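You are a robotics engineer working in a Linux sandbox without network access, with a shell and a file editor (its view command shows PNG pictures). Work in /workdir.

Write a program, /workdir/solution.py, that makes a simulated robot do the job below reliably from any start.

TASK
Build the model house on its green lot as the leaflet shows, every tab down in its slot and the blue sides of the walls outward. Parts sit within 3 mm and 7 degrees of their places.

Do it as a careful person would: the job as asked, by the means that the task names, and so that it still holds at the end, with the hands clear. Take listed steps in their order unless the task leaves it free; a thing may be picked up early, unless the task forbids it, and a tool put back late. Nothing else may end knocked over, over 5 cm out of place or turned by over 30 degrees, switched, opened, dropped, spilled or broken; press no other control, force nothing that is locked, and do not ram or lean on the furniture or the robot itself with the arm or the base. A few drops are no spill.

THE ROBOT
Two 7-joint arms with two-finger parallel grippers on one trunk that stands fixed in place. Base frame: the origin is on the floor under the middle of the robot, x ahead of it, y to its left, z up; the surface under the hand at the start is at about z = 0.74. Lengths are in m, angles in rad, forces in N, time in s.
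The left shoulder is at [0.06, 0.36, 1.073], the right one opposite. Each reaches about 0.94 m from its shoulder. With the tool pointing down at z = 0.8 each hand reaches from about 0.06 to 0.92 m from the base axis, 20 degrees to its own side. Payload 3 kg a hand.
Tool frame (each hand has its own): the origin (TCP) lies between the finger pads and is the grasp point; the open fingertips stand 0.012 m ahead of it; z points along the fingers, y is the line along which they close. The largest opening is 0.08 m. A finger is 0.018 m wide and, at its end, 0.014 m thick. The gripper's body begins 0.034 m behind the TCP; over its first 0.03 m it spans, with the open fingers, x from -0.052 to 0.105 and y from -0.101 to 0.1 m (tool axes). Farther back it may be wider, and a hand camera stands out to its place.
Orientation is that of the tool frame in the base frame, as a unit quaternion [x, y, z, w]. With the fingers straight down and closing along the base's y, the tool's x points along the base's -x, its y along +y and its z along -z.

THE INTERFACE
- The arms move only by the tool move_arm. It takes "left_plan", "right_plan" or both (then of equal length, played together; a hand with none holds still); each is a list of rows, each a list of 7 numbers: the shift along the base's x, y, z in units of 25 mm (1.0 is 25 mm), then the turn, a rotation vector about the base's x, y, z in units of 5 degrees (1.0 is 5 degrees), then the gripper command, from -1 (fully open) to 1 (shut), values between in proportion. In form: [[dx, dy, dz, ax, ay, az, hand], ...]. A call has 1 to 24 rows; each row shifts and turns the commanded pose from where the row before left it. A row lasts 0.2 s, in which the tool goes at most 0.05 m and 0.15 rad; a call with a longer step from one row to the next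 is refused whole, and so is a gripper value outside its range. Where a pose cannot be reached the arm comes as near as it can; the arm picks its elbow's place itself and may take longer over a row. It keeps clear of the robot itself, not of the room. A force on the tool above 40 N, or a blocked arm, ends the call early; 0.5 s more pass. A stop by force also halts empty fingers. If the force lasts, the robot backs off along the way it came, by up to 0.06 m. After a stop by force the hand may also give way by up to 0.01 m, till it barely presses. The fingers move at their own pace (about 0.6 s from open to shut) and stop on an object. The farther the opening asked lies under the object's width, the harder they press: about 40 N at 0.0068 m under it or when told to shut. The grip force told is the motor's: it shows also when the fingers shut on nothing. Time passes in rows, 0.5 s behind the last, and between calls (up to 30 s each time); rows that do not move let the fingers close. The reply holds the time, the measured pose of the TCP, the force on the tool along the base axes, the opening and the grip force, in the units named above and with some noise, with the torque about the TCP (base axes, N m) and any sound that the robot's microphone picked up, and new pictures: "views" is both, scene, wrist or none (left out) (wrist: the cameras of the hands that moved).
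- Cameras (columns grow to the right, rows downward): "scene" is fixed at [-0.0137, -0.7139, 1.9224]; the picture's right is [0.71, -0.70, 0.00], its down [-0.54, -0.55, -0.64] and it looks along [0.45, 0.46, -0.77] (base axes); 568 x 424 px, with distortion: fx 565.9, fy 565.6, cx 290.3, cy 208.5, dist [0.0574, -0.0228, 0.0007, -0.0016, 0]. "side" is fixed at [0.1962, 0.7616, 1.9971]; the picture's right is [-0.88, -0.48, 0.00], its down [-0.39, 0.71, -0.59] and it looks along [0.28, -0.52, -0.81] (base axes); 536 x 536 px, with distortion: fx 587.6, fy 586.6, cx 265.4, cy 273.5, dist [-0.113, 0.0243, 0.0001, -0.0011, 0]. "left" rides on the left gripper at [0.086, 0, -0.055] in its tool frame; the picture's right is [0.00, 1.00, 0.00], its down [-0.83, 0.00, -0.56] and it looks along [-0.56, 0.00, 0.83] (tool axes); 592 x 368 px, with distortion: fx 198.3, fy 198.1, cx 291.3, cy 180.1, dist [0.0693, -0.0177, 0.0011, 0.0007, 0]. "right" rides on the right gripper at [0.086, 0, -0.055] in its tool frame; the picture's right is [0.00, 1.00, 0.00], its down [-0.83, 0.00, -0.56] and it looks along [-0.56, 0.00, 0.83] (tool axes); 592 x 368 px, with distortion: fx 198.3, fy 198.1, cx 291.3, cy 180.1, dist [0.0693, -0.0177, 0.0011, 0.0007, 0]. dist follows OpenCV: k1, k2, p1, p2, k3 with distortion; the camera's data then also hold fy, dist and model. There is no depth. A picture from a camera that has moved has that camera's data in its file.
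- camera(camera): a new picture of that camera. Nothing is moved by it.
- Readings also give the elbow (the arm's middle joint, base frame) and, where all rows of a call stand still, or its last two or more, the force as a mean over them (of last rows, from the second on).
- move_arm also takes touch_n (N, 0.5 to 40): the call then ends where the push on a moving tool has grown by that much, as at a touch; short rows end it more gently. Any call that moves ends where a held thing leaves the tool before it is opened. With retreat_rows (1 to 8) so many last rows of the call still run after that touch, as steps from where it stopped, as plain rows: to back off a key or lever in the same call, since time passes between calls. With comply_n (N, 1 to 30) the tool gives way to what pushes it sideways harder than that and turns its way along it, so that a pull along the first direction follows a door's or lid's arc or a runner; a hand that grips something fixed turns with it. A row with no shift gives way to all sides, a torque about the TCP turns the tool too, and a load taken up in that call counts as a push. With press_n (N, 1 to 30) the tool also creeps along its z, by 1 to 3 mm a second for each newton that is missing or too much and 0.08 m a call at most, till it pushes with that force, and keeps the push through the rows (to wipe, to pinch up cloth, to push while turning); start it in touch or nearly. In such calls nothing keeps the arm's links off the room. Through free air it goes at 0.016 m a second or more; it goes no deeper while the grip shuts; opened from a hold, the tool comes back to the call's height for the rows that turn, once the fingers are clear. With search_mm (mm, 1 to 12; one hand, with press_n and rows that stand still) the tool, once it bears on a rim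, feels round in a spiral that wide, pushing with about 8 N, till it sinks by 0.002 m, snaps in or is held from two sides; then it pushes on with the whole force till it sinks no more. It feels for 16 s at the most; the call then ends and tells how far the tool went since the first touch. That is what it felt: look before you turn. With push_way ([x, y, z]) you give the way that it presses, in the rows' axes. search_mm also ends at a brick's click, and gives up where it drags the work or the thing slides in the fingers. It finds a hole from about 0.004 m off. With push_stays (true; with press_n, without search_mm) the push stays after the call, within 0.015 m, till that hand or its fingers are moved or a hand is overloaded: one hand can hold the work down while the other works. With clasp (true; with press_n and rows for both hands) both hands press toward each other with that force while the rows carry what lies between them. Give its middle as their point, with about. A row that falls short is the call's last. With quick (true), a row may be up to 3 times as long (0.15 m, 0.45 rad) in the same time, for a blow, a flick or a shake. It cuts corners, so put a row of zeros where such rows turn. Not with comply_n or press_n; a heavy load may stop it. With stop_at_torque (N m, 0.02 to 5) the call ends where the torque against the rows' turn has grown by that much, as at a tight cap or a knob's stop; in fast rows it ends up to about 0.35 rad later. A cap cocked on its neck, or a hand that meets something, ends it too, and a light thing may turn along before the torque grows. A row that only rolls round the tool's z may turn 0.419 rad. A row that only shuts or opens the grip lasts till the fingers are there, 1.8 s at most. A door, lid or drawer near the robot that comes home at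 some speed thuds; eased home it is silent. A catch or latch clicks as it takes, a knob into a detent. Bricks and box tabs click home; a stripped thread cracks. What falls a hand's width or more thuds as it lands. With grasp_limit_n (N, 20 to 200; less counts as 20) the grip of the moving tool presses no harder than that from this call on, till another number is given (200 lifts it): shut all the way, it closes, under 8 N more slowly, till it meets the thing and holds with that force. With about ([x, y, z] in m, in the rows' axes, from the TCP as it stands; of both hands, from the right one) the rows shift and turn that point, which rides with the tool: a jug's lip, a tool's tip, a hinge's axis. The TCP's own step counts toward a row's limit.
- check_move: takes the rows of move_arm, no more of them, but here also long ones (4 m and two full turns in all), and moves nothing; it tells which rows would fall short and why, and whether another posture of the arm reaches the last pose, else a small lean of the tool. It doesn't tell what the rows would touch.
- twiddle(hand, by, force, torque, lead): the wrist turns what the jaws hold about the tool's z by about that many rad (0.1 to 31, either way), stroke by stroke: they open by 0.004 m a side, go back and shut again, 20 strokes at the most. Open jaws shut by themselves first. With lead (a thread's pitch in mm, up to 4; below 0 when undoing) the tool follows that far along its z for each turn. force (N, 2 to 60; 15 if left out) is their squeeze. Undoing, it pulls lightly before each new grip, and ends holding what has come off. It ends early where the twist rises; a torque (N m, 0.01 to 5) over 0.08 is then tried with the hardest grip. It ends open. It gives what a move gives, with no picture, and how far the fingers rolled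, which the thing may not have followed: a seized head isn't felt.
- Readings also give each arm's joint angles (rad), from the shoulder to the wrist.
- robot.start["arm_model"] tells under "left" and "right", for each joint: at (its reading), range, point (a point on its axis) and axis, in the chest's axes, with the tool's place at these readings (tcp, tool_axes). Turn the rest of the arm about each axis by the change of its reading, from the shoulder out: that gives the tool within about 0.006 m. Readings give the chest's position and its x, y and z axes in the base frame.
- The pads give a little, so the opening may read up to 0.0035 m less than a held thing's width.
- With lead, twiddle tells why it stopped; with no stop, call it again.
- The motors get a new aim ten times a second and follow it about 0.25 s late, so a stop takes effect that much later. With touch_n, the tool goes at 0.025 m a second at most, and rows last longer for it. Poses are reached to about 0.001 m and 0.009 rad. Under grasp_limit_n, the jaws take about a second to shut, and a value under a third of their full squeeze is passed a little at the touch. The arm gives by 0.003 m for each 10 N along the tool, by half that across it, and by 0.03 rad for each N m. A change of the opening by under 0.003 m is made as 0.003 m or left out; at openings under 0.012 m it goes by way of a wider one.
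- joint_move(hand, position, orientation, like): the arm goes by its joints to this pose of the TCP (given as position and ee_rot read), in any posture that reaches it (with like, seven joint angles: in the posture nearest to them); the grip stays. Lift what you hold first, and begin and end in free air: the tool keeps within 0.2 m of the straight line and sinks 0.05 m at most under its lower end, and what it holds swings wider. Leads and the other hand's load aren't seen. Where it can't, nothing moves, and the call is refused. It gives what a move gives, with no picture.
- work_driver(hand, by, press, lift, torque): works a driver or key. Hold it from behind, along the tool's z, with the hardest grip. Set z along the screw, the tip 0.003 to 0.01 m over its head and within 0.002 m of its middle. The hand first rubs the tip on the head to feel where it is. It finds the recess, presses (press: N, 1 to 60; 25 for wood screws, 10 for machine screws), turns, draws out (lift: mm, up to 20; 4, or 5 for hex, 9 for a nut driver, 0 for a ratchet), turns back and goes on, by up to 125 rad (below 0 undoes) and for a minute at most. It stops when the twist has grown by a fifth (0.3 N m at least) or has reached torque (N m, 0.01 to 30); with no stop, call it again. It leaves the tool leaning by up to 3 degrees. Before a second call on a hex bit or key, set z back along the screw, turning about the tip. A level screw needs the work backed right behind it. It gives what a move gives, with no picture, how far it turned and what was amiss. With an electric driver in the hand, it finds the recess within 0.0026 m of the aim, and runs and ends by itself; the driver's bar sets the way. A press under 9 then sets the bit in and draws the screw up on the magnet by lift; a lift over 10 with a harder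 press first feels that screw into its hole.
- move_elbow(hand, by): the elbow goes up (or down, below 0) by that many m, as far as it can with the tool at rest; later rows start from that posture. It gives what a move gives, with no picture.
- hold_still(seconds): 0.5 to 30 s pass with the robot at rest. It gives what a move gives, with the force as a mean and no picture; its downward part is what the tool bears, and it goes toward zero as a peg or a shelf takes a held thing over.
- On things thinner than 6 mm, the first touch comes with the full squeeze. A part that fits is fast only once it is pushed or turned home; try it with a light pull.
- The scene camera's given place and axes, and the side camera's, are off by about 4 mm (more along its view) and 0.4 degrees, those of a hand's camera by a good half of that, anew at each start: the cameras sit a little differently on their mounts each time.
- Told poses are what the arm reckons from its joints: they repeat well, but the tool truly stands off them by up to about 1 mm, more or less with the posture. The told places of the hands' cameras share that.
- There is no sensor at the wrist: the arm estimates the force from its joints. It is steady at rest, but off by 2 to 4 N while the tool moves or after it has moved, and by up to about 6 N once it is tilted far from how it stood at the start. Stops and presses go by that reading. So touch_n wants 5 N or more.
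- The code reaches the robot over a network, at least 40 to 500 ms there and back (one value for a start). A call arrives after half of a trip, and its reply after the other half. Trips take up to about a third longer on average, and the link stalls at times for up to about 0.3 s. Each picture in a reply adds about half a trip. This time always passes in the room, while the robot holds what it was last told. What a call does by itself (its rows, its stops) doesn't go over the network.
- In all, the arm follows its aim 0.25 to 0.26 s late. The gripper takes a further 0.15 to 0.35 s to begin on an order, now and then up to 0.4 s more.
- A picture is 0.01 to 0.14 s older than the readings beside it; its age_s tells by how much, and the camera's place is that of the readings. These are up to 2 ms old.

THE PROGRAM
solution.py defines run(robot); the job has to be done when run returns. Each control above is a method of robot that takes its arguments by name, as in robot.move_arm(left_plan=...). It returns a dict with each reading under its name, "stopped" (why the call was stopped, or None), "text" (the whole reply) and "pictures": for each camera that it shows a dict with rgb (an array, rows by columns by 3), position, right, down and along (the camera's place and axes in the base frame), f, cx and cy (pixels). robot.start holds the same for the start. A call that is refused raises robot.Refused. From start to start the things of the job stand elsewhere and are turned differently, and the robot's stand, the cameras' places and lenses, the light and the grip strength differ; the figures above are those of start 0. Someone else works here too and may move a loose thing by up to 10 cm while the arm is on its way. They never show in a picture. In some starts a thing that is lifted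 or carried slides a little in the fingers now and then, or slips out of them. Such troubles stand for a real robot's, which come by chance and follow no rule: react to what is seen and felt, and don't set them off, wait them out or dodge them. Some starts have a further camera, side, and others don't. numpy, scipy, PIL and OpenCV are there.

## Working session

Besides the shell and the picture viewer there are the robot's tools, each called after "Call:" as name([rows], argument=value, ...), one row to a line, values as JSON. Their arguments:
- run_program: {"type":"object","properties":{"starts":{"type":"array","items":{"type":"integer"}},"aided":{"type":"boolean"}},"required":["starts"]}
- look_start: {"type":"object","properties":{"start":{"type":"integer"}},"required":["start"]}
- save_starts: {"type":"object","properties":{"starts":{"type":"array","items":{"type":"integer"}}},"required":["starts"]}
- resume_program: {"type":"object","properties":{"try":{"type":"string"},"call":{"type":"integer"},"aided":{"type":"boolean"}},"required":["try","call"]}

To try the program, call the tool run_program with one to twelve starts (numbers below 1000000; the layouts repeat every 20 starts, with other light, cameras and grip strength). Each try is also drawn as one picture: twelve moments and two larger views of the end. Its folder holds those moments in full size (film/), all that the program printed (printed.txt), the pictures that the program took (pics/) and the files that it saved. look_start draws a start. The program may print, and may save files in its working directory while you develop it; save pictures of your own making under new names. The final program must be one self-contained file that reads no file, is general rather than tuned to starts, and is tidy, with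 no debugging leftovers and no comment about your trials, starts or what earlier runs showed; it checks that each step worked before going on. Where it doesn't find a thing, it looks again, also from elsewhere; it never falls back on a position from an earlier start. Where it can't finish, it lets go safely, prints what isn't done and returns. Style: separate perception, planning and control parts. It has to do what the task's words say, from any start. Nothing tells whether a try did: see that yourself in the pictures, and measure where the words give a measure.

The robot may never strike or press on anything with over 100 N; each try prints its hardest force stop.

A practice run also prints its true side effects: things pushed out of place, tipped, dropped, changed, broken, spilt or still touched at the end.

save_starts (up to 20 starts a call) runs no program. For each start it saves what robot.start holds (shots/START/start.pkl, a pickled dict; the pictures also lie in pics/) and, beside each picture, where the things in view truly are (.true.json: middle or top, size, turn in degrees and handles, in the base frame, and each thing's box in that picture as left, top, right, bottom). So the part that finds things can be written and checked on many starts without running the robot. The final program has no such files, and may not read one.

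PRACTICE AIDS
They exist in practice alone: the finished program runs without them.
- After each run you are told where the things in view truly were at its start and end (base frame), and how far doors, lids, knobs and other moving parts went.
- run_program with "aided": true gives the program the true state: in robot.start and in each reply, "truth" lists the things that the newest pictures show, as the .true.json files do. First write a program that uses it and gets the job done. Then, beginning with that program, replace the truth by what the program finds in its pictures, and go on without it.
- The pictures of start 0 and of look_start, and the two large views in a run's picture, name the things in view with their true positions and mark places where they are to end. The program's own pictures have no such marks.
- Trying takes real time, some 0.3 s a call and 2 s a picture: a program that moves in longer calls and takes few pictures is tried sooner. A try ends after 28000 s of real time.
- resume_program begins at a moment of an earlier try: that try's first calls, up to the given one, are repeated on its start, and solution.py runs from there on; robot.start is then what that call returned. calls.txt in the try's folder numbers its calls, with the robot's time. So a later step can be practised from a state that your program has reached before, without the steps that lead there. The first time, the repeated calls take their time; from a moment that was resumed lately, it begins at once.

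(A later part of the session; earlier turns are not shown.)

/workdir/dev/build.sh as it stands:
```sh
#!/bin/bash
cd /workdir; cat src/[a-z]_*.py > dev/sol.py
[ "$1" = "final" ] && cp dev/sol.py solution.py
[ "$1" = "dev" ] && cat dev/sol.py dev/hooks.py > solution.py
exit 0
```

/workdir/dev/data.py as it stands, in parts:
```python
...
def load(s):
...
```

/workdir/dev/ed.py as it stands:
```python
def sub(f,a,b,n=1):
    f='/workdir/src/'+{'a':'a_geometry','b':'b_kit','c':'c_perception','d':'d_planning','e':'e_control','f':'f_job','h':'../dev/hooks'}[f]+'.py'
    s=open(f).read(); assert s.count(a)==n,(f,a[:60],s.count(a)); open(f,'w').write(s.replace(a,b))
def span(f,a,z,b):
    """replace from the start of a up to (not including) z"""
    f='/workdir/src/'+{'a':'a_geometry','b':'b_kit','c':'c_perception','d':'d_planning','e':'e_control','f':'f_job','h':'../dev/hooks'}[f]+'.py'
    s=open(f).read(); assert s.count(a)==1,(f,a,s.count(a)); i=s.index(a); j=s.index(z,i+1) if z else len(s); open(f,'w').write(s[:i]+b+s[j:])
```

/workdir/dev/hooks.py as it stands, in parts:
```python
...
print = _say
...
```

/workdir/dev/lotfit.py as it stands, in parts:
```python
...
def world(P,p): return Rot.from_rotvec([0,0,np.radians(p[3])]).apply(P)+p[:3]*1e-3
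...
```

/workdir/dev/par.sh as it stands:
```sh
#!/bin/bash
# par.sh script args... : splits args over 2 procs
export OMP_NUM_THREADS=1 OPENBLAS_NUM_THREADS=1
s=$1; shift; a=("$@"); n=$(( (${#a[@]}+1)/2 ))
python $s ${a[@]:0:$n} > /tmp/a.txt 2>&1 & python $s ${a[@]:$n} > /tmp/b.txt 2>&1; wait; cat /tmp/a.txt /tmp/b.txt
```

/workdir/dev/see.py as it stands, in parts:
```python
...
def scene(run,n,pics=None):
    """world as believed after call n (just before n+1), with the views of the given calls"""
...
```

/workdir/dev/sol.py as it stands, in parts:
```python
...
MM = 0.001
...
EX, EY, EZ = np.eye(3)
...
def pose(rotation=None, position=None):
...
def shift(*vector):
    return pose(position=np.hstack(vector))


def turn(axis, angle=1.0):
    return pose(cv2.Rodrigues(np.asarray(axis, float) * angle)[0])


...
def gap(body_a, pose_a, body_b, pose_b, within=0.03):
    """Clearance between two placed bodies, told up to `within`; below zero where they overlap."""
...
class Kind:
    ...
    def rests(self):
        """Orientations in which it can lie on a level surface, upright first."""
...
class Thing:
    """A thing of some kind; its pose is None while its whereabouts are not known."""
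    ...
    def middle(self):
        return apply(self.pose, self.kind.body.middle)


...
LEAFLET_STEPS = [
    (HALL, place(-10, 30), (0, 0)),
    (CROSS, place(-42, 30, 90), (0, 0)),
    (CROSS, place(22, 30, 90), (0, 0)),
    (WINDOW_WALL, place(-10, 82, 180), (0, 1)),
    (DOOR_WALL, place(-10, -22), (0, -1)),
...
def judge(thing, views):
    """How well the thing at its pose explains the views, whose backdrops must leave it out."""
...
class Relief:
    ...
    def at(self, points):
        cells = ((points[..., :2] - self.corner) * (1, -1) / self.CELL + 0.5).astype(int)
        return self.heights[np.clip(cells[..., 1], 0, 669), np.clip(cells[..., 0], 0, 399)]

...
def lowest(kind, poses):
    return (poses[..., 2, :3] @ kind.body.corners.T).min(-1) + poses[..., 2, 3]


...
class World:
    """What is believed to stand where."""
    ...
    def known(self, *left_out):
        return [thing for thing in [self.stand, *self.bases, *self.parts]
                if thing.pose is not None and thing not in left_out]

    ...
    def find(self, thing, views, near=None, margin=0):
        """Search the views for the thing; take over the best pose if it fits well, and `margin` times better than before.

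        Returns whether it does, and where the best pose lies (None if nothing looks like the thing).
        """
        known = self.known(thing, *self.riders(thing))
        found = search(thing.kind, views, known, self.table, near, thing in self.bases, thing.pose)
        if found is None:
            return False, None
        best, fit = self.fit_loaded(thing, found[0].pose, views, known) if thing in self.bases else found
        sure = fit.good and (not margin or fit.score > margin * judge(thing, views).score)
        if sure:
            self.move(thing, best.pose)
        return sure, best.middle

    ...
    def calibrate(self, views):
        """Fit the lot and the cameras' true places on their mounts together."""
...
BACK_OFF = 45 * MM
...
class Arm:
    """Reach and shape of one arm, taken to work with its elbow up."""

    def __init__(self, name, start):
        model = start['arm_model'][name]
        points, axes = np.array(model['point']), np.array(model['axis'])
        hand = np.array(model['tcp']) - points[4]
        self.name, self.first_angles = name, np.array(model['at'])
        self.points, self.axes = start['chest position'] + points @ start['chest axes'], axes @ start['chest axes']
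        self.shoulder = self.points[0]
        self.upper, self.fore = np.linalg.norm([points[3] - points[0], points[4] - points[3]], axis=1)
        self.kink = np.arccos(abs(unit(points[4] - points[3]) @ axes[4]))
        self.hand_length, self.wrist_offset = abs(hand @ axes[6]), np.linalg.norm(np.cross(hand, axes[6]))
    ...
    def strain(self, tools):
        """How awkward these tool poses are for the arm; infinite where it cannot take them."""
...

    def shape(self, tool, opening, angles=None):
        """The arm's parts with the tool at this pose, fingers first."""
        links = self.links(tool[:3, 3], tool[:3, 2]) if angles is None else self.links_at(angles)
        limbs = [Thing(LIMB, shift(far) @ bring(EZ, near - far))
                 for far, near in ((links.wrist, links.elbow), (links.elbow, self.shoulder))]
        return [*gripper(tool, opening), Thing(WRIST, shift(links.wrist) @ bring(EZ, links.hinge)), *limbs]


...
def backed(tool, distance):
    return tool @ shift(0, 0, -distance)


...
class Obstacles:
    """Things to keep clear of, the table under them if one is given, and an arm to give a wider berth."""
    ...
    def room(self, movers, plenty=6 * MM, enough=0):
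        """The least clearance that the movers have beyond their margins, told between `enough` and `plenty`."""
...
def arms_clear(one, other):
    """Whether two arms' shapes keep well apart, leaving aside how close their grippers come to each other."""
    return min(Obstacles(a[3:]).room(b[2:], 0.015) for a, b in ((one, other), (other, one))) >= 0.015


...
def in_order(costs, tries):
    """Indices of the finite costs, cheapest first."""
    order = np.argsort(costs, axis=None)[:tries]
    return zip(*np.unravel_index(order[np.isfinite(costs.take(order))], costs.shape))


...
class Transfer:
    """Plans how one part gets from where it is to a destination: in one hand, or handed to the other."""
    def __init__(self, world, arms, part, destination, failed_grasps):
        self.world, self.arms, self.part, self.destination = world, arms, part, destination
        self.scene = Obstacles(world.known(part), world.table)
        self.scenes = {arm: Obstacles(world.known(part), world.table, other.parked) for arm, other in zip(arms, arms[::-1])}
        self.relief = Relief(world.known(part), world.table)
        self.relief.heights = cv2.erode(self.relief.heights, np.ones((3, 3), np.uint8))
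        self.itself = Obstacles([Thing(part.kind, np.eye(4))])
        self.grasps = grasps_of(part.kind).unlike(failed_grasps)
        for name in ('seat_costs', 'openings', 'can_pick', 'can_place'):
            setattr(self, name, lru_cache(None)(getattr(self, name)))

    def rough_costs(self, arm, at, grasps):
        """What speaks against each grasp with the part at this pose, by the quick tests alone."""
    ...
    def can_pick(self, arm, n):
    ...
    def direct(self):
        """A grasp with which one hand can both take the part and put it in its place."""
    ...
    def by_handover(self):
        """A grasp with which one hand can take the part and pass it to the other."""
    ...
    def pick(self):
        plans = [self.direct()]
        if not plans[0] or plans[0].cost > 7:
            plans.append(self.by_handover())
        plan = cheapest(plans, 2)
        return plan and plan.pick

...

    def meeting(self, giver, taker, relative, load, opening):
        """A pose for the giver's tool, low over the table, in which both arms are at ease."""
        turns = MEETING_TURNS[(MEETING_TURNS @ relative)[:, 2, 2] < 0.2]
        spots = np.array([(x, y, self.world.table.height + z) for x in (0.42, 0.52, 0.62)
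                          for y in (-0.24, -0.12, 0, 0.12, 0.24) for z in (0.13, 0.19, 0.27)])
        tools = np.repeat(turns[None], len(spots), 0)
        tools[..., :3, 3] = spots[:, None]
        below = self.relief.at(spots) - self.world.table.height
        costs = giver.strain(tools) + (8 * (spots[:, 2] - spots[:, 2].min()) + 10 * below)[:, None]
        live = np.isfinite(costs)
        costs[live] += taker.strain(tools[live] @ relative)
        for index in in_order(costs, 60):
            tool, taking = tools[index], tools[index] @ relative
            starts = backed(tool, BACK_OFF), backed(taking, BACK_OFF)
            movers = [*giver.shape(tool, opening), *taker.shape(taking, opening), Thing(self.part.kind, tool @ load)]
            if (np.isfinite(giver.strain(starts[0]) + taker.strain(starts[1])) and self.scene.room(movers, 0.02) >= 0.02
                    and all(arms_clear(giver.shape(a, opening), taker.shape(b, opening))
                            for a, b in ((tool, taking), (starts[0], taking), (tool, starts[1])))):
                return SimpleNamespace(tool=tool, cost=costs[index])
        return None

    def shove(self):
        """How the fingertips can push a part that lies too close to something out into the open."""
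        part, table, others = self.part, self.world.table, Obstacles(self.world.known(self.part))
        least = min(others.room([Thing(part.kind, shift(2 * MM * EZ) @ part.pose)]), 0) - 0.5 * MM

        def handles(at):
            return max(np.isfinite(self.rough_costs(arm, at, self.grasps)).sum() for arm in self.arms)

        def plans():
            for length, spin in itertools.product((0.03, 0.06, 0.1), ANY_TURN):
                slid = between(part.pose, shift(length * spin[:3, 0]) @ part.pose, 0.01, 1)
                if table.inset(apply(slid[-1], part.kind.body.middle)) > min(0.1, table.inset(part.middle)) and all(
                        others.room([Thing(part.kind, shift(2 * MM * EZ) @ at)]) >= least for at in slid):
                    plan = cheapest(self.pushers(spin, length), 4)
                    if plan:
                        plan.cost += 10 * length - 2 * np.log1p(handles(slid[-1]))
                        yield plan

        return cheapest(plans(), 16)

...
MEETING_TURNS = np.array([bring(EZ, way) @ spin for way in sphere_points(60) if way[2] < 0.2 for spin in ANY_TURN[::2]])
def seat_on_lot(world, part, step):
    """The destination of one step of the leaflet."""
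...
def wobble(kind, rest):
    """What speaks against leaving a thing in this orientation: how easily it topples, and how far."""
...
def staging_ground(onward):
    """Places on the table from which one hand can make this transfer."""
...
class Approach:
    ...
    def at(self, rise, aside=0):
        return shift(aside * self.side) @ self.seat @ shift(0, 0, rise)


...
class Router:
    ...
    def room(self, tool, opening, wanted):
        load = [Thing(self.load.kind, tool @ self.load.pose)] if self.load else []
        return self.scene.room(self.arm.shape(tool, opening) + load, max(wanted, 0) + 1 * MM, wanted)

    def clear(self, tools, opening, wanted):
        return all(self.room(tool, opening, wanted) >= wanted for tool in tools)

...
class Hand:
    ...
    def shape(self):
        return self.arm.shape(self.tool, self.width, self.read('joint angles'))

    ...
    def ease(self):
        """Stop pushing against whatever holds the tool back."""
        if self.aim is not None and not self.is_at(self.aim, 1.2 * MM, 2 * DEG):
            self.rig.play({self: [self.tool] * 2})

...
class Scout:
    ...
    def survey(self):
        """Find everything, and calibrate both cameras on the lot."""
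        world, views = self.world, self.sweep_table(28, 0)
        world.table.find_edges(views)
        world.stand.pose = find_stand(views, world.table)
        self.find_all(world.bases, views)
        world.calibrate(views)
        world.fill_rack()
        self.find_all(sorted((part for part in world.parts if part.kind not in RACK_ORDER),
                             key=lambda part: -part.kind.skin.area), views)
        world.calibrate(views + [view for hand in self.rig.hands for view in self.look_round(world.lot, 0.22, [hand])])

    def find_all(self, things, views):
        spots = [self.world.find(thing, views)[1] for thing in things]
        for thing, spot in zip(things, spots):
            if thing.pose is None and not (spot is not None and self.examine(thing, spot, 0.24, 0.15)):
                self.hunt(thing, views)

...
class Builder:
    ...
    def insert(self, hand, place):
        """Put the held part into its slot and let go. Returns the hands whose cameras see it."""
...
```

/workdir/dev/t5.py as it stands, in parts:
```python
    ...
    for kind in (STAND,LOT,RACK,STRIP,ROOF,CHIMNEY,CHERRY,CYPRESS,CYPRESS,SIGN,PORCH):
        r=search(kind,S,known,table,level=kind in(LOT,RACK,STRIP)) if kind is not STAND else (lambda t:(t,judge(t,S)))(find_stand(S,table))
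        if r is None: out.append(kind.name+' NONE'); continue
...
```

```bash
cd /workdir/dev && sed -i 's/(find_stand(S,table))/(Thing(STAND,find_stand(S,table)))/' t5.py && time ./par.sh t5.py 0 1 2 3 4 5 6 7 8 9 10 11 | cut -c1-330
```

```text
0 -0.6 0.69 leaf 102/1/0 (1.1 0.69) lot 1/-0/0 (2.6 0.81) rack 1/0/0 (1.0 0.71) stri 1/0/0 (2.7 0.85) roof 1/0/0 (2.6 0.74) chim 1/-1/0 (1.4 0.83) cher 1/0/0 (2.7 0.85) cypr 2/0/0 (2.4 0.82) cypr 1/0/0 (2.5 0.83) sign 2/-0/2 (1.8 0.75) porc 1/-1/0 (1.9 0.65) 13
1 -0.64 0.64 leaf 106/1/0 (1.0 0.56) lot 1/0/0 (2.6 0.62) rack 1/0/0 (0.8 0.65) stri 0/0/0 (2.7 0.88) roof 2/0/1 (2.7 0.77) chim 0/1/0 (1.6 0.87) cher 5/0/20 (2.4 0.71) cypr 2/0/-0 (2.5 0.76) cypr 1/0/0 (2.5 0.85) sign 1/-1/1 (1.5 0.77) porc 2/-1/2 (1.8 0.71) 20
2 -0.55 0.75 leaf 105/-5/0 (1.0 0.66) lot 1/0/0 (2.6 0.70) rack 1/-0/0 (0.8 0.72) stri 1/0/0 (2.7 0.88) roof 1/-0/1 (2.5 0.72) chim 0/-0/0 (1.6 0.89) cher 1/0/0 (2.7 0.83) cypr 2/0/1 (2.5 0.71) cypr 1/0/0 (2.5 0.81) sign 1/0/0 (2.0 0.74) porc 1/0/0 (2.2 0.75) 13
3 -0.6 0.69 leaf 105/-2/0 (1.0 0.57) lot 1/-0/0 (2.6 0.73) rack 2/0/0 (0.9 0.69) stri 0/0/0 (2.6 0.87) roof 1/-0/1 (2.6 0.79) chim 1/0/0 (1.6 0.83) cher 1/0/1 (2.6 0.85) cypr 1/0/-0 (2.6 0.84) cypr 2/0/0 (2.5 0.82) sign 2/-2/2 (1.8 0.68) porc 0/-0/1 (2.0 0.66) 13
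4 -0.6 0.69 leaf 101/12/0 (1.1 0.52) lot 0/-0/0 (2.5 0.68) rack 1/0/0 (1.0 0.66) stri 1/0/0 (2.7 0.86) roof 2/0/1 (2.6 0.78) chim 0/-0/0 (1.2 0.82) cher 4/0/22 (2.5 0.65) cypr 1/0/0 (2.4 0.84) cypr 1/0/0 (2.4 0.88) sign 1/1/1 (1.7 0.76) porc 1/-1/0 (1.8 0.63) 21
5 -0.6 0.7 leaf 113/-8/0 (0.6 0.56) lot 1/-0/0 (2.6 0.67) rack 0/-0/0 (1.1 0.72) stri 1/0/0 (2.6 0.87) roof 1/-0/0 (2.8 0.74) chim 0/-1/0 (1.8 0.88) cher 0/0/0 (2.6 0.80) cypr 1/0/0 (2.5 0.72) cypr 1/0/0 (2.5 0.85) sign 1/1/0 (2.1 0.75) porc 1/0/0 (2.5 0.72) 12
6 -0.75 0.55 leaf 109/-8/0 (0.8 0.63) lot 1/0/0 (2.5 0.72) rack 1/-0/0 (0.7 0.70) stri 0/0/0 (2.7 0.92) roof 1/0/1 (2.7 0.78) chim 0/0/0 (1.6 0.88) cher 1/0/0 (2.7 0.80) cypr 1/0/0 (2.7 0.75) cypr 1/0/0 (2.4 0.79) sign 1/0/0 (2.0 0.76) porc 1/-0/0 (2.0 0.77) 12
7 -0.55 0.75 leaf 104/-10/0 (1.0 0.40) lot 1/-0/0 (2.5 0.74) rack 1/0/0 (0.9 0.71) stri 0/0/0 (2.6 0.84) roof 1/0/1 (2.5 0.74) chim 0/1/0 (1.6 0.84) cher 0/0/0 (2.1 0.74) cypr 1/0/0 (2.4 0.81) cypr 1/0/0 (2.3 0.85) sign 1/2/2 (1.9 0.66) porc 1/0/0 (2.4 0.68) 12
8 -0.69 0.59 leaf 113/-0/0 (0.6 0.60) lot 1/0/0 (2.5 0.62) rack 0/0/0 (0.7 0.69) stri 1/0/0 (2.7 0.91) roof 2/-0/1 (2.8 0.71) chim 1/-0/0 (1.0 0.85) cher 1/0/0 (2.6 0.75) cypr 1/0/1 (2.2 0.75) cypr 0/0/0 (2.4 0.82) sign 0/0/0 (1.8 0.81) porc 1/0/0 (2.5 0.64) 25
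9 -0.69 0.6 leaf 110/-0/0 (0.8 0.63) lot 1/0/0 (2.6 0.70) rack 1/-0/0 (0.9 0.72) stri 1/0/0 (2.7 0.89) roof 1/-0/0 (2.7 0.76) chim 1/-0/0 (1.4 0.88) cher 0/0/0 (2.6 0.80) cypr 1/0/0 (2.6 0.81) cypr 1/0/0 (2.5 0.83) sign 2/0/0 (1.8 0.85) porc 1/0/0 (1.9 0.71) 12
10 -0.64 0.64 leaf 101/11/0 (1.1 0.69) lot 2/0/0 (2.6 0.65) rack 1/0/0 (0.7 0.67) stri 0/0/0 (2.7 0.85) roof 1/0/1 (2.8 0.77) chim 1/0/0 (1.4 0.88) cher 1/0/0 (2.7 0.86) cypr 1/0/0 (2.6 0.80) cypr 1/0/2 (2.4 0.82) sign 2/0/2 (1.4 0.80) porc 1/1/1 (2.1 0.75) 11
11 -0.6 0.69 leaf 106/0/0 (1.0 0.60) lot 1/-0/0 (2.6 0.71) rack 1/-0/0 (1.0 0.70) stri 0/0/0 (2.4 0.84) roof 1/0/0 (2.9 0.71) chim 0/0/0 (1.7 0.87) cher 1/0/0 (2.6 0.73) cypr 1/0/-0 (2.4 0.88) cypr 1/0/-0 (2.4 0.88) sign 1/-1/1 (1.8 0.72) porc 1/-1/2 (1.8 0.72) 11
real	1m37.523s
user	3m5.298s
sys	0m0.598s
```

```bash
cd /workdir && cat > /tmp/e6.py <<'EOF'
import sys; sys.path.insert(0,'/workdir/dev')
from ed import *
sub('c','''        sure = fit.good and (not margin or fit.score > margin * judge(thing, views).score)
''','''        unmistakable = thing is self.lot and thing.pose is None and fit.plausible and fit.colour > 2
        sure = unmistakable or fit.good and (not margin or fit.score > margin * judge(thing, views).score)
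''')
sub('f','''        self.find_all(world.bases, views)
        world.calibrate(views)
''','''        self.find_all([world.lot], views)
        world.calibrate(views)
        self.find_all([world.rack, world.strip], views)
''')
EOF
python /tmp/e6.py && dev/build.sh dev
cd dev && timeout 500 python fake.py 3:0.3:1
```

```text
== 3:0.3:1
setback: the gable slipped out of the fingers
setback: there was no room to take the gable
setback: there was no room to take the gable
setback: there was no room to take the gable
setback: there was no room to take the gable
setback: there was no room to take the gable
setback: there was no room to take the gable
setback: there was no room to take the gable
setback: there was no room to take the gable
setback: there was no room to take the gable
setback: there was no room to take the gable
setback: there was no room to take the gable
stopped: there was no room to take the gable
not done: gable, porch, chimney, roof, cherry tree, cypress, cypress, sign, fence
calls 297 sim 538 cpu 94
truly unseated ['gable', 'porch', 'chimney', 'roof', 'cherry tree', 'cypress', 'cypress', 'sign', 'fence']
```

```bash
cd /workdir/dev && grep -n "FAKE fell" -B3 -A22 /tmp/fake3_0.3_1.txt | cut -c1-170
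```

```text
158- 201   363   47   feel left - left [0.  0.4 0.2] [0. 0. 0.] F[0 0 0] w6.1
159- 201   363   47  place left tilt0 k0 c0.3
160- 201   363   47  insert left
161: 201   363   47   FAKE fell gable [462. 492. 742.]
162- 202   364   47   STOPPED (left hand): the held thing left the tool
163- 202   364   47 SAY setback: the gable slipped out of the fingers
164- 202   364   47 recover Dropped('the gable slipped out of the fingers')
165- 204   367   47  locate gable 0.300 0.300
166- 209   373   48   search gable v2 c2.7 e0.84 n1993 ok at [463. 492. 743.] z[-90.  44.   0.] ERR[0.6 0.3 1. ]
167- 211   376   48   search gable v3 c2.8 e0.81 n8831 ok at [462. 492. 743.] z[-90.  43.   0.] ERR[-0.2  0.   1. ]
168- 211   376   48 install gable
169- 211   376   48  locate gable
170- 215   381   49   search gable v2 c2.8 e0.86 n15146 ok at [462. 492. 743.] z[-90.  43.   0.] ERR[ 0.  -0.1  1. ]
171- 215   381   53  pick NONE
172- 215   381   58  pick NONE
173- 215   381   58  shove left [-26. -15.   0.] tips 742
174- 219   389   58  confirm True c3.0 e0.93 n28336 ok [ 0.5  0.1 -0.1] [ 0.   0.  -0.1] ERR[0.5 0.  0.9]
175- 220   394   59  feel left - left [ 0.  -0.1 -0.5] [ 0. -0.  0.] F[0 0 0] w1.0
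176- 221   398   59  feel left - left [ 0.1  0.4 -0.7] [ 0. -0.  0.] F[0 0 0] w1.0
177- 222   400   59 SAY setback: there was no room to take the gable
178- 222   400   59 recover Setback('there was no room to take the gable')
179- 222   400   59 install gable
180- 222   400   59  locate gable
181- 228   409   59   search gable v2 c2.9 e0.88 n18599 ok at [438. 478. 743.] z[-90.  43.   0.] ERR[-0.  -0.1  1. ]
182- 228   409   63  pick NONE
183- 228   409   68  pick NONE
```

```bash
cd /workdir/dev && cat > t30.py <<'EOF'
"""can dropped parts be recovered? part lying in each rest at random spots; house built up to that step"""
from data import *
import time
st=pickle.load(open('/workdir/shots/0/start.pkl','rb')); arms=[Arm(h,st) for h in('left','right')]
def world(lay,k):
    P,T=pickle.load(open(f'/workdir/dev/world{lay}.pkl','rb')); w=World(); vars(w.table).update(T)
    for t,p in zip([w.stand,*w.bases,*w.parts],P): t.pose=p
    for p,s in list(zip(w.parts,LEAFLET_STEPS))[:k]: p.pose=w.lot.pose@s[1]
    return w
if __name__=='__main__':
  for k in map(int,sys.argv[1:]):
    rng=np.random.default_rng(k); out=[]
    for n,rest in enumerate(LEAFLET_STEPS[k][0].rests):
      if wobble(LEAFLET_STEPS[k][0],rest)>1: continue
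      for lay in rng.integers(12,size=2):
        w=world(lay,k); p=w.parts[k]; T=turn(EZ,rng.uniform(0,7))@rest; T[:3,3]=[.42,rng.uniform(-.4,.4),w.table.height-lowest(p.kind,T)]; p.pose=T; t0=time.time()
        t=Transfer(w,arms,p,seat_on_lot(w,p,LEAFLET_STEPS[k]),[]); r='D' if t.direct() else 'H' if t.by_handover() else None
        if not r:
            s=staging_ground(t); r='S' if s and Transfer(w,arms,p,s,[]).pick() else 'NONE(%d)'%sum(bool(t.can_pick(arms[0],n)) for n, in in_order(t.rough_costs(arms[0],T,t.grasps),100))
        out.append('%d:%s/%.0f'%(n,r,time.time()-t0))
    print(k,p.kind.name,[(-r[2,:3]).round(1).tolist() for r in p.kind.rests],' '.join(out),flush=True)
EOF
time ./par.sh t30.py 0 1 3 4 5 14 7 8 9 10 11 13
```

```text
0 hall wall [[-0.0, -0.0, -1.0], [1.0, -0.0, -0.0], [0.0, 0.0, 1.0], [-0.0, -1.0, -0.0]] 2:H/6 2:H/8 3:H/22 3:NONE(0)/1
1 cross wall [[-0.0, -0.0, -1.0], [0.0, 0.0, 1.0], [-1.0, -0.0, -0.0], [-0.0, -1.0, -0.0]] 1:H/2 1:H/2 3:NONE(6)/29 3:NONE(2)/9
3 window wall [[-0.0, -0.0, -1.0], [1.0, -0.0, -0.0], [-1.0, -0.0, -0.0], [0.0, 0.0, 1.0], [-0.0, -1.0, -0.0], [-0.0, 1.0, -0.0]] 3:H/3 3:H/7 4:H/27 4:H/22 5:H/19 5:H/24
4 door wall [[-0.0, -0.0, -1.0], [1.0, -0.0, -0.0], [-1.0, -0.0, -0.0], [0.0, 0.0, 1.0], [-0.0, -1.0, -0.0], [-0.0, 1.0, -0.0]] 3:H/1 3:H/9 4:H/13 4:S/85 5:NONE(13)/80 5:NONE(0)/2
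5 gable [[-0.0, -0.0, -1.0], [1.0, -0.0, -0.0], [-1.0, -0.0, -0.0], [-0.0, -1.0, -0.0], [0.4, -0.0, 0.9], [-0.4, -0.0, 0.9], [-0.0, 1.0, -0.0]] 3:H/14 3:H/3 6:NONE(0)/2 6:NONE(0)/2
14 fence [[-0.0, -0.0, -1.0], [1.0, -0.0, -0.0], [0.0, 0.0, 1.0], [-0.0, -1.0, -0.0]] 0:D/1 0:D/1 2:H/11 2:H/3 3:NONE(0)/15 3:H/42
7 porch [[-0.0, -0.0, -1.0], [-1.0, -0.0, -0.0], [-0.0, -1.0, -0.0], [0.0, 0.0, 1.0]] 0:D/0 0:D/0 1:H/11 1:S/3 2:D/0 2:NONE(0)/2 3:H/3 3:H/1
8 chimney [[-0.0, -0.0, -1.0], [-0.0, -1.0, -0.0], [1.0, -0.0, -0.0], [0.0, 0.0, 1.0]] 1:H/20 1:D/0 2:H/12 2:H/12 3:H/4 3:H/2
9 roof [[-0.0, -0.0, -1.0], [0.0, 0.0, 1.0], [-1.0, -0.0, -0.0], [0.0, -0.6, 0.8], [1.0, -0.0, -0.0], [0.0, 0.6, 0.8]] 0:D/0 0:D/0 1:H/5 1:H/5 2:H/7 2:H/4 3:H/13 3:H/6 5:H/4 5:H/7
10 cherry tree [[-0.0, -0.0, -1.0], [-0.5, -0.8, -0.4], [1.0, 0.2, -0.0], [0.5, -0.1, 0.9], [0.9, -0.2, 0.4], [0.0, 0.0, 1.0]] 1:D/0 1:D/0 2:D/0 2:NONE(51)/7 3:H/6 3:H/4 4:H/9 4:H/7 5:H/5 5:H/5
11 cypress [[-0.0, -0.0, -1.0], [1.0, -0.2, -0.0], [0.0, 0.0, 1.0]] 1:D/1 1:H/19
13 sign [[-0.0, -0.0, -1.0], [0.0, -1.0, 0.1], [1.0, -0.0, -0.3], [-1.0, -0.0, 0.0], [-0.0, 1.0, 0.1], [0.1, -0.0, 1.0]] 0:D/0 0:D/0 1:NONE(0)/11 1:H/5 2:S/2 2:S/36 3:H/3 3:S/31 4:NONE(11)/6 4:H/4 5:H/17 5:H/7
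real	7m44.113s
user	12m47.096s
sys	0m0.854s
```

```bash
cd /workdir/dev && export OMP_NUM_THREADS=1 OPENBLAS_NUM_THREADS=1 && cat > t31.py <<'EOF'
from t30 import *
from collections import Counter
C=Counter()
def count(name):
    f=getattr(Transfer,name)
    def g(*a):
        t0=time.time(); r=f(*a); C[name+('+' if r else '-')]+=1; C[name+'_t']+=time.time()-t0; return r
    setattr(Transfer,name,g)
for n in('meeting','handover','can_pick','placing','openings'): count(n)
def case(k,n,seed):
    rng=np.random.default_rng(seed); w=world(rng.integers(12),k); p=w.parts[k]
    while True:
        T=turn(EZ,rng.uniform(0,7))@p.kind.rests[n]; T[:3,3]=[rng.uniform(.38,.7),rng.uniform(-.5,.5),w.table.height-lowest(p.kind,T)]; p.pose=T
        if Obstacles(w.known(p)).room([p],.05)>=.04: return w,p
if __name__=='__main__':
  for a in sys.argv[1:]:
    k,n,*seeds=map(int,a.split(':'))
    for seed in seeds:
        w,p=case(k,n,seed); C.clear(); t0=time.time(); t=Transfer(w,arms,p,seat_on_lot(w,p,LEAFLET_STEPS[k]),[]); d=t.direct(); r=d or t.by_handover()
        print(p.kind.name,n,seed,p.middle[:2].round(2),'D' if d else 'H' if r else 'NONE',r and round(r.cost,1),'%.0fs'%(time.time()-t0),' '.join('%s%.0f'%(a[:4]+a[-1],b) for a,b in sorted(C.items())),flush=True)
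EOF
time ./par.sh t31.py 1:3:0:1:2:3 4:4:0:1:2 5:3:0:1:2:3 5:6:0:1:2
```

```text
cross wall 3 0 [0.37 0.34] NONE None 5s can_+2 can_-18 can_t0 hand-2 handt4 meet-24 meett3 open+158 open-6 opent0 plac+110 plac-11 plact0
cross wall 3 1 [0.43 0.43] NONE None 0s can_-12 can_t0 open+12 opent0
cross wall 3 2 [0.46 0.17] H 9.5 39s can_+18 can_-20 can_t0 hand+1 hand-17 handt39 meet+1 meet-215 meett30 open+368 open-12 opent1 plac+476 plac-86 plact2
cross wall 3 3 [0.6  0.47] H 8.2 26s can_+12 can_-8 can_t0 hand+3 hand-9 handt26 meet+9 meet-121 meett21 open+367 open-12 opent1 plac+252 plac-17 plact1
door wall 4 0 [0.37 0.34] NONE None 13s can_+6 can_-24 can_t0 hand-6 handt13 meet-72 meett10 open+215 open-21 opent0 plac+117 plac-34 plact1
door wall 4 1 [0.43 0.43] NONE None 10s can_+4 can_-18 can_t0 hand-4 handt9 meet-48 meett8 open+173 open-29 opent0 plac+60 plac-38 plact0
door wall 4 2 [0.4  0.34] H 10.0 12s can_+5 can_-24 can_t0 hand+1 hand-4 handt12 meet+2 meet-58 meett8 open+298 open-21 opent0 plac+169 plac-52 plact1
gable 3 0 [0.36 0.33] NONE None 5s can_+2 can_-4 can_t0 hand-2 handt5 meet-24 meett3 open+152 open-2 opent0 plac+106 plac-23 plact1
gable 3 1 [0.44 0.41] NONE None 0s can_-4 can_t0 open+2 open-2 opent0
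gable 3 2 [0.42 0.35] NONE None 2s can_+1 can_-5 can_t0 hand-1 handt2 meet-12 meett2 open+151 open-4 opent0 plac+73 plac-36 plact0
gable 3 3 [0.59 0.48] H 8.8 7s can_+4 can_-4 can_t0 hand+1 hand-3 handt7 meet+3 meet-36 meett6 open+195 open-5 opent0 plac+138 plac-36 plact1
gable 6 0 [0.4  0.39] NONE None 0s can_-4 can_t0 open+2 open-2 opent0
gable 6 1 [0.41 0.48] NONE None 0s can_-4 can_t0 open+2 open-2 opent0
gable 6 2 [0.45 0.19] H 9.3 14s can_+6 can_-6 can_t0 hand+1 hand-5 handt14 meet+3 meet-67 meett10 open+330 open-8 opent1 plac+256 plac-88 plact1
real	1m45.051s
user	2m9.251s
sys	0m0.290s
```

```bash
cd /workdir/dev && export OMP_NUM_THREADS=1 OPENBLAS_NUM_THREADS=1 && cat > t32.py <<'EOF'
from t31 import *
def meeting(self,giver,taker,relative,load,opening):
    turns = MEETING_TURNS[(MEETING_TURNS @ relative)[:, 2, 2] < 0.2]
    spots = np.array([(x, y, self.world.table.height + z) for x in (0.42, 0.52, 0.62) for y in (-0.24, -0.12, 0, 0.12, 0.24) for z in (0.13, 0.19, 0.27)])
    tools = np.repeat(turns[None], len(spots), 0); tools[..., :3, 3] = spots[:, None]
    below = self.relief.at(spots) - self.world.table.height
    costs = giver.strain(tools) + (8 * (spots[:, 2] - spots[:, 2].min()) + 10 * below)[:, None]
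    live = np.isfinite(costs); costs[live] += taker.strain(tools[live] @ relative); R=Counter()
    for index in in_order(costs,60):
        tool, taking = tools[index], tools[index] @ relative; starts = backed(tool, BACK_OFF), backed(taking, BACK_OFF)
        if not np.isfinite(giver.strain(starts[0]) + taker.strain(starts[1])): R['strain']+=1; continue
        if self.scene.room([*giver.shape(tool, opening), *taker.shape(taking, opening)], 0.02) < 0.02: R['scene']+=1; continue
        for a,b in((tool, taking), (starts[0], taking), (tool, starts[1])):
            A,B=giver.shape(a,opening),taker.shape(b,opening)
            if not arms_clear(A,B):
                d,i,j=min((gap(A[i].kind.body,A[i].pose,B[j].kind.body,B[j].pose),i,j) for i in range(2,6) for j in range(2,6) if i+j>4); R['arms%d%d'%(i,j)]+=1; break
        else: R['ok']+=1
    print(giver.name,(relative[:3,3]*1e3).round(),relative[:3,2].round(1),relative[:3,0].round(1),np.isfinite(costs).sum(),dict(R)); N.append(1)
    if len(N)%8==0: raise StopIteration
N=[]; Transfer.meeting=meeting
for k,n,seed in((1,3,2),(5,3,3)):
    w,p=case(k,n,seed); t=Transfer(w,arms,p,seat_on_lot(w,p,LEAFLET_STEPS[k]),[])
    try: t.by_handover()
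    except RuntimeError: pass
EOF
python t32.py
```

```text
right [ 38. -24.  11.] [-0.3  1.  -0. ] [-1.  -0.3 -0. ] 2681 {'scene': 42, 'strain': 12, 'arms44': 4, 'arms43': 1, 'arms34': 1}
right [ 39. -28.  11.] [-0.3  1.  -0. ] [-1.  -0.3 -0. ] 2644 {'scene': 41, 'arms44': 6, 'strain': 11, 'arms43': 1, 'arms34': 1}
right [ 47. -24.  11.] [-0.3  1.  -0. ] [-1.  -0.3 -0. ] 2654 {'scene': 41, 'arms44': 6, 'strain': 12, 'arms34': 1}
right [ 38. -24.  11.] [-0.3  1.  -0. ] [1.  0.3 0. ] 2358 {'scene': 39, 'arms44': 5, 'strain': 14, 'arms43': 1, 'arms34': 1}
right [ 38. -24.  11.] [-0.5  0.9 -0. ] [-0.9 -0.5 -0. ] 2685 {'strain': 15, 'scene': 38, 'arms44': 6, 'arms34': 1}
right [ 48. -28.  11.] [-0.3  1.  -0. ] [-1.  -0.3 -0. ] 2626 {'scene': 41, 'strain': 11, 'arms44': 7, 'arms34': 1}
right [ 39. -28.  11.] [-0.3  1.  -0. ] [1.  0.3 0. ] 2326 {'scene': 37, 'strain': 14, 'arms44': 7, 'arms43': 1, 'arms34': 1}
right [ 40. -32.  11.] [-0.3  1.  -0. ] [-1.  -0.3 -0. ] 2619 {'scene': 42, 'strain': 11, 'arms44': 5, 'arms43': 1, 'arms34': 1}
left [50. 44. 11.] [ 0. -1.  0.] [-1.  0.  0.] 2587 {'arms44': 13, 'strain': 11, 'scene': 36}
left [50. 48. 11.] [ 0. -1.  0.] [-1.  0.  0.] 2556 {'arms44': 12, 'scene': 37, 'strain': 11}
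left [64. 37. 11.] [ 0. -1.  0.] [-1.  0.  0.] 2603 {'arms44': 10, 'scene': 37, 'strain': 10, 'arms34': 2, 'arms43': 1}
left [64. 41. 11.] [ 0. -1.  0.] [-1.  0.  0.] 2577 {'arms44': 11, 'scene': 37, 'strain': 11, 'arms34': 1}
left [50. 44. 11.] [-0.3 -1.   0. ] [-1.   0.3  0. ] 2545 {'scene': 34, 'arms44': 13, 'arms34': 1, 'strain': 10, 'arms43': 1, 'arms23': 1}
left [36. 37. 11.] [-0.3 -1.   0. ] [-1.   0.3  0. ] 2644 {'scene': 39, 'arms44': 15, 'strain': 5, 'arms34': 1}
left [50. 52. 11.] [ 0. -1.  0.] [-1.  0.  0.] 2521 {'arms44': 12, 'scene': 38, 'strain': 10}
left [51. 48. 11.] [-0.3 -1.   0. ] [-1.   0.3  0. ] 2521 {'scene': 35, 'arms44': 12, 'arms34': 1, 'strain': 11, 'arms23': 1}
```

```bash
cd /workdir && cat > /tmp/e7.py <<'EOF'
import sys; sys.path.insert(0,'/workdir/dev')
from ed import *
sub('d','''    def shape(self, tool, opening, angles=None):''','''    def spine(self, tools):
        """The middles of balls that roughly fill the hand and the forearm, for many tool poses."""
        links = self.links(tools[:, :3, 3], tools[:, :3, 2])
        forearm = links.wrist[:, None] + np.linspace(0, 1, 4)[:, None] * (links.elbow - links.wrist)[:, None]
        return np.concatenate([self.HAND_BALLS @ tools[:, :3, :3].transpose(0, 2, 1) + tools[:, None, :3, 3], forearm], 1)

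    def shape(self, tool, opening, angles=None):''')
sub('d','''taken to work with its elbow up."""
''','''taken to work with its elbow up."""
    HAND_BALLS = np.array([(0, 85, -67), (0, -85, -67), (93, 0, -67), (0, 0, -134)]) * MM
    BALL_RADII = np.array([37, 37, 25, 88, 80, 68, 68, 68]) * MM
''')
span('d','    def meeting(self, giver','    def shove','''    def aloft_costs(self, arm, tools):
        """What speaks against holding the tool in these poses in free air, and the arm's spine in each."""
        costs = arm.strain(tools) + np.where(np.isfinite(arm.strain(backed(tools, BACK_OFF))), 0, np.inf)
        spines = arm.spine(tools)
        low = (spines[..., 2] - arm.BALL_RADII < self.relief.at(spines) + 0.025).any(1)
        return np.where(low | (tools[:, 2, 2] > 0.2), np.inf, costs), spines

    def offers(self, giver):
        """The poses in which a hand can hold something out, low over the table: tools, costs and spines."""
        spots = np.array([(x, y, self.world.table.height + z) for x in (0.4, 0.5, 0.6)
                          for y in (-0.24, -0.12, 0, 0.12, 0.24) for z in (0.11, 0.15, 0.2, 0.27)])
        tools = np.vstack([shift(spot) @ MEETING_TURNS for spot in spots])
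        costs, spines = self.aloft_costs(giver, tools)
        costs += 10 * (tools[:, 2, 3] + self.relief.at(tools[:, :3, 3]) - 2 * self.world.table.height - 0.11)
        return [array[costs < 4] for array in (tools, costs, spines)]

    def meeting(self, giver, taker, relative, load, opening):
        """A pose for the giver's tool in which both arms are at ease."""
        tools, costs, spines = self.offers(giver)
        takers_costs, takers_spines = self.aloft_costs(taker, tools @ relative)
        apart = np.linalg.norm(spines[:, 3:, None] - takers_spines[:, None, 4:], axis=3).min((1, 2))
        costs = np.where(apart > 0.17, costs + takers_costs, np.inf)
        for k, in in_order(costs, 40):
            tool, taking = tools[k], tools[k] @ relative
            movers = [*giver.shape(tool, opening), *taker.shape(taking, opening), Thing(self.part.kind, tool @ load)]
            if self.scene.room(movers, 0.02, 0.02) >= 0.02 and all(
                    arms_clear(giver.shape(backed(tool, a), opening), taker.shape(backed(taking, b), opening))
                    for a, b in ((0, 0), (BACK_OFF, 0), (0, BACK_OFF))):
                return SimpleNamespace(tool=tool, cost=costs[k])
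        return None

''')
sub('d',"('seat_costs', 'openings', 'can_pick', 'can_place')","('seat_costs', 'openings', 'can_pick', 'can_place', 'offers')")
EOF
python /tmp/e7.py && dev/build.sh && cd dev && time ./par.sh t31.py 1:3:0:2:3:4 4:4:0:1:2:4 5:3:0:2:3:4 5:6:2:3:4:5  14:3:3:4:5 0:3:3:4:5 13:1:1:2:3 13:4:1:2:3
```

```text
cross wall 3 0 [0.37 0.34] NONE None 4s can_+2 can_-18 can_t0 hand-2 handt4 meet-24 meett2 open+158 open-6 opent0 plac+110 plac-11 plact0
cross wall 3 2 [0.46 0.17] H 9.0 30s can_+18 can_-20 can_t0 hand+3 hand-15 handt30 meet+5 meet-211 meett21 open+368 open-12 opent1 plac+476 plac-86 plact2
cross wall 3 3 [0.6  0.47] H 8.6 20s can_+12 can_-8 can_t0 hand+4 hand-8 handt20 meet+10 meet-120 meett15 open+367 open-12 opent0 plac+252 plac-17 plact1
cross wall 3 4 [ 0.4 -0. ] H 9.3 22s can_+12 can_-20 can_t0 hand+2 hand-10 handt21 meet+2 meet-142 meett15 open+334 open-12 opent0 plac+472 plact2
door wall 4 0 [0.37 0.34] NONE None 10s can_+6 can_-24 can_t0 hand-6 handt10 meet-72 meett7 open+215 open-21 opent0 plac+117 plac-34 plact1
door wall 4 1 [0.43 0.43] NONE None 7s can_+4 can_-18 can_t0 hand-4 handt7 meet-48 meett5 open+173 open-29 opent0 plac+60 plac-38 plact0
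door wall 4 2 [0.4  0.34] H 9.4 8s can_+5 can_-17 can_t0 hand+4 hand-1 handt8 meet+10 meet-45 meett5 open+269 open-18 opent0 plac+152 plac-44 plact1
door wall 4 4 [ 0.4 -0. ] NONE None 32s can_+18 can_-35 can_t0 hand-18 handt32 meet-216 meett24 open+482 open-81 opent1 plac+353 plac-164 plact2
gable 3 0 [0.36 0.33] NONE None 4s can_+2 can_-4 can_t0 hand-2 handt4 meet-24 meett2 open+152 open-2 opent0 plac+106 plac-23 plact0
gable 3 2 [0.42 0.35] H 10.7 2s can_+1 can_-5 can_t0 hand+1 handt2 meet+2 meet-10 meett1 open+151 open-4 opent0 plac+73 plac-36 plact0
gable 3 3 [0.59 0.48] H 8.9 4s can_+4 can_-4 can_t0 hand+2 hand-2 handt4 meet+6 meet-29 meett4 open+89 open-2 opent0 plac+34 plac-14 plact0
gable 3 4 [ 0.39 -0.  ] H 9.3 8s can_+4 can_-7 can_t0 hand+1 hand-3 handt8 meet+2 meet-46 meett5 open+234 open-6 opent0 plac+248 plac-101 plact1
gable 6 2 [0.45 0.19] H 9.1 9s can_+6 can_-6 can_t0 hand+1 hand-5 handt9 meet+3 meet-61 meett6 open+330 open-8 opent0 plac+256 plac-88 plact1
gable 6 3 [0.35 0.46] NONE None 0s can_-8 can_t0 open+4 open-4 opent0
gable 6 4 [0.37 0.29] NONE None 2s can_+1 can_-7 can_t0 hand-1 handt2 meet-12 meett1 open+152 open-6 opent0 plac+96 plac-30 plact0
gable 6 5 [0.38 0.53] NONE None 0s can_-4 can_t0 open+2 open-2 opent0
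fence 3 3 [0.61 0.46] H 11.5 23s can_+14 can_t0 hand+4 hand-10 handt23 meet+5 meet-155 meett19 open+240 opent0 plac+64 plac-328 plact1
fence 3 4 [ 0.41 -0.  ] NONE None 23s can_+14 can_t0 hand-14 handt22 meet-158 meett18 open+243 opent0 plac+126 plac-462 plact1
fence 3 5 [0.4  0.49] NONE None 0s 
hall wall 3 3 [0.6  0.47] H 8.8 24s can_+13 can_-14 can_t0 hand+4 hand-9 handt24 meet+7 meet-149 meett18 open+287 open-46 opent1 plac+234 plac-32 plact1
hall wall 3 4 [ 0.4 -0. ] H 9.1 21s can_+12 can_-20 can_t0 hand+4 hand-8 handt21 meet+7 meet-137 meett15 open+318 open-54 opent1 plac+478 plac-19 plact2
hall wall 3 5 [0.4  0.48] H 10.2 3s can_+2 can_-14 can_t0 hand+2 handt3 meet+5 meet-15 meett2 open+149 open-17 opent0 plac+103 plac-1 plact0
sign 1 1 [0.44 0.43] NONE None 0s can_+8 can_-10 can_t0 hand-8 handt0 open+18 opent0
sign 1 2 [ 0.43 -0.31] H 11.0 10s can_+15 can_-16 can_t0 hand+1 hand-14 handt10 meet+2 meet-77 meett8 open+158 opent0 plac+105 plac-61 plact1
sign 1 3 [0.6  0.47] NONE None 0s can_+5 can_-7 can_t0 hand-5 handt0 open+12 opent0
sign 4 1 [0.42 0.47] NONE None 0s can_+8 can_-9 can_t0 hand-8 handt0 open+17 opent0
sign 4 2 [0.46 0.18] H 8.9 4s can_+7 can_-7 can_t0 hand+2 hand-5 handt4 meet+2 meet-26 meett3 open+79 opent0 plac+34 plac-10 plact0
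sign 4 3 [0.57 0.19] NONE None 2s can_+14 can_-7 can_t0 hand-14 handt2 meet-13 meett2 open+51 opent0 plac+20 plac-7 plact0
real	2m43.637s
user	4m26.544s
sys	0m3.168s
```

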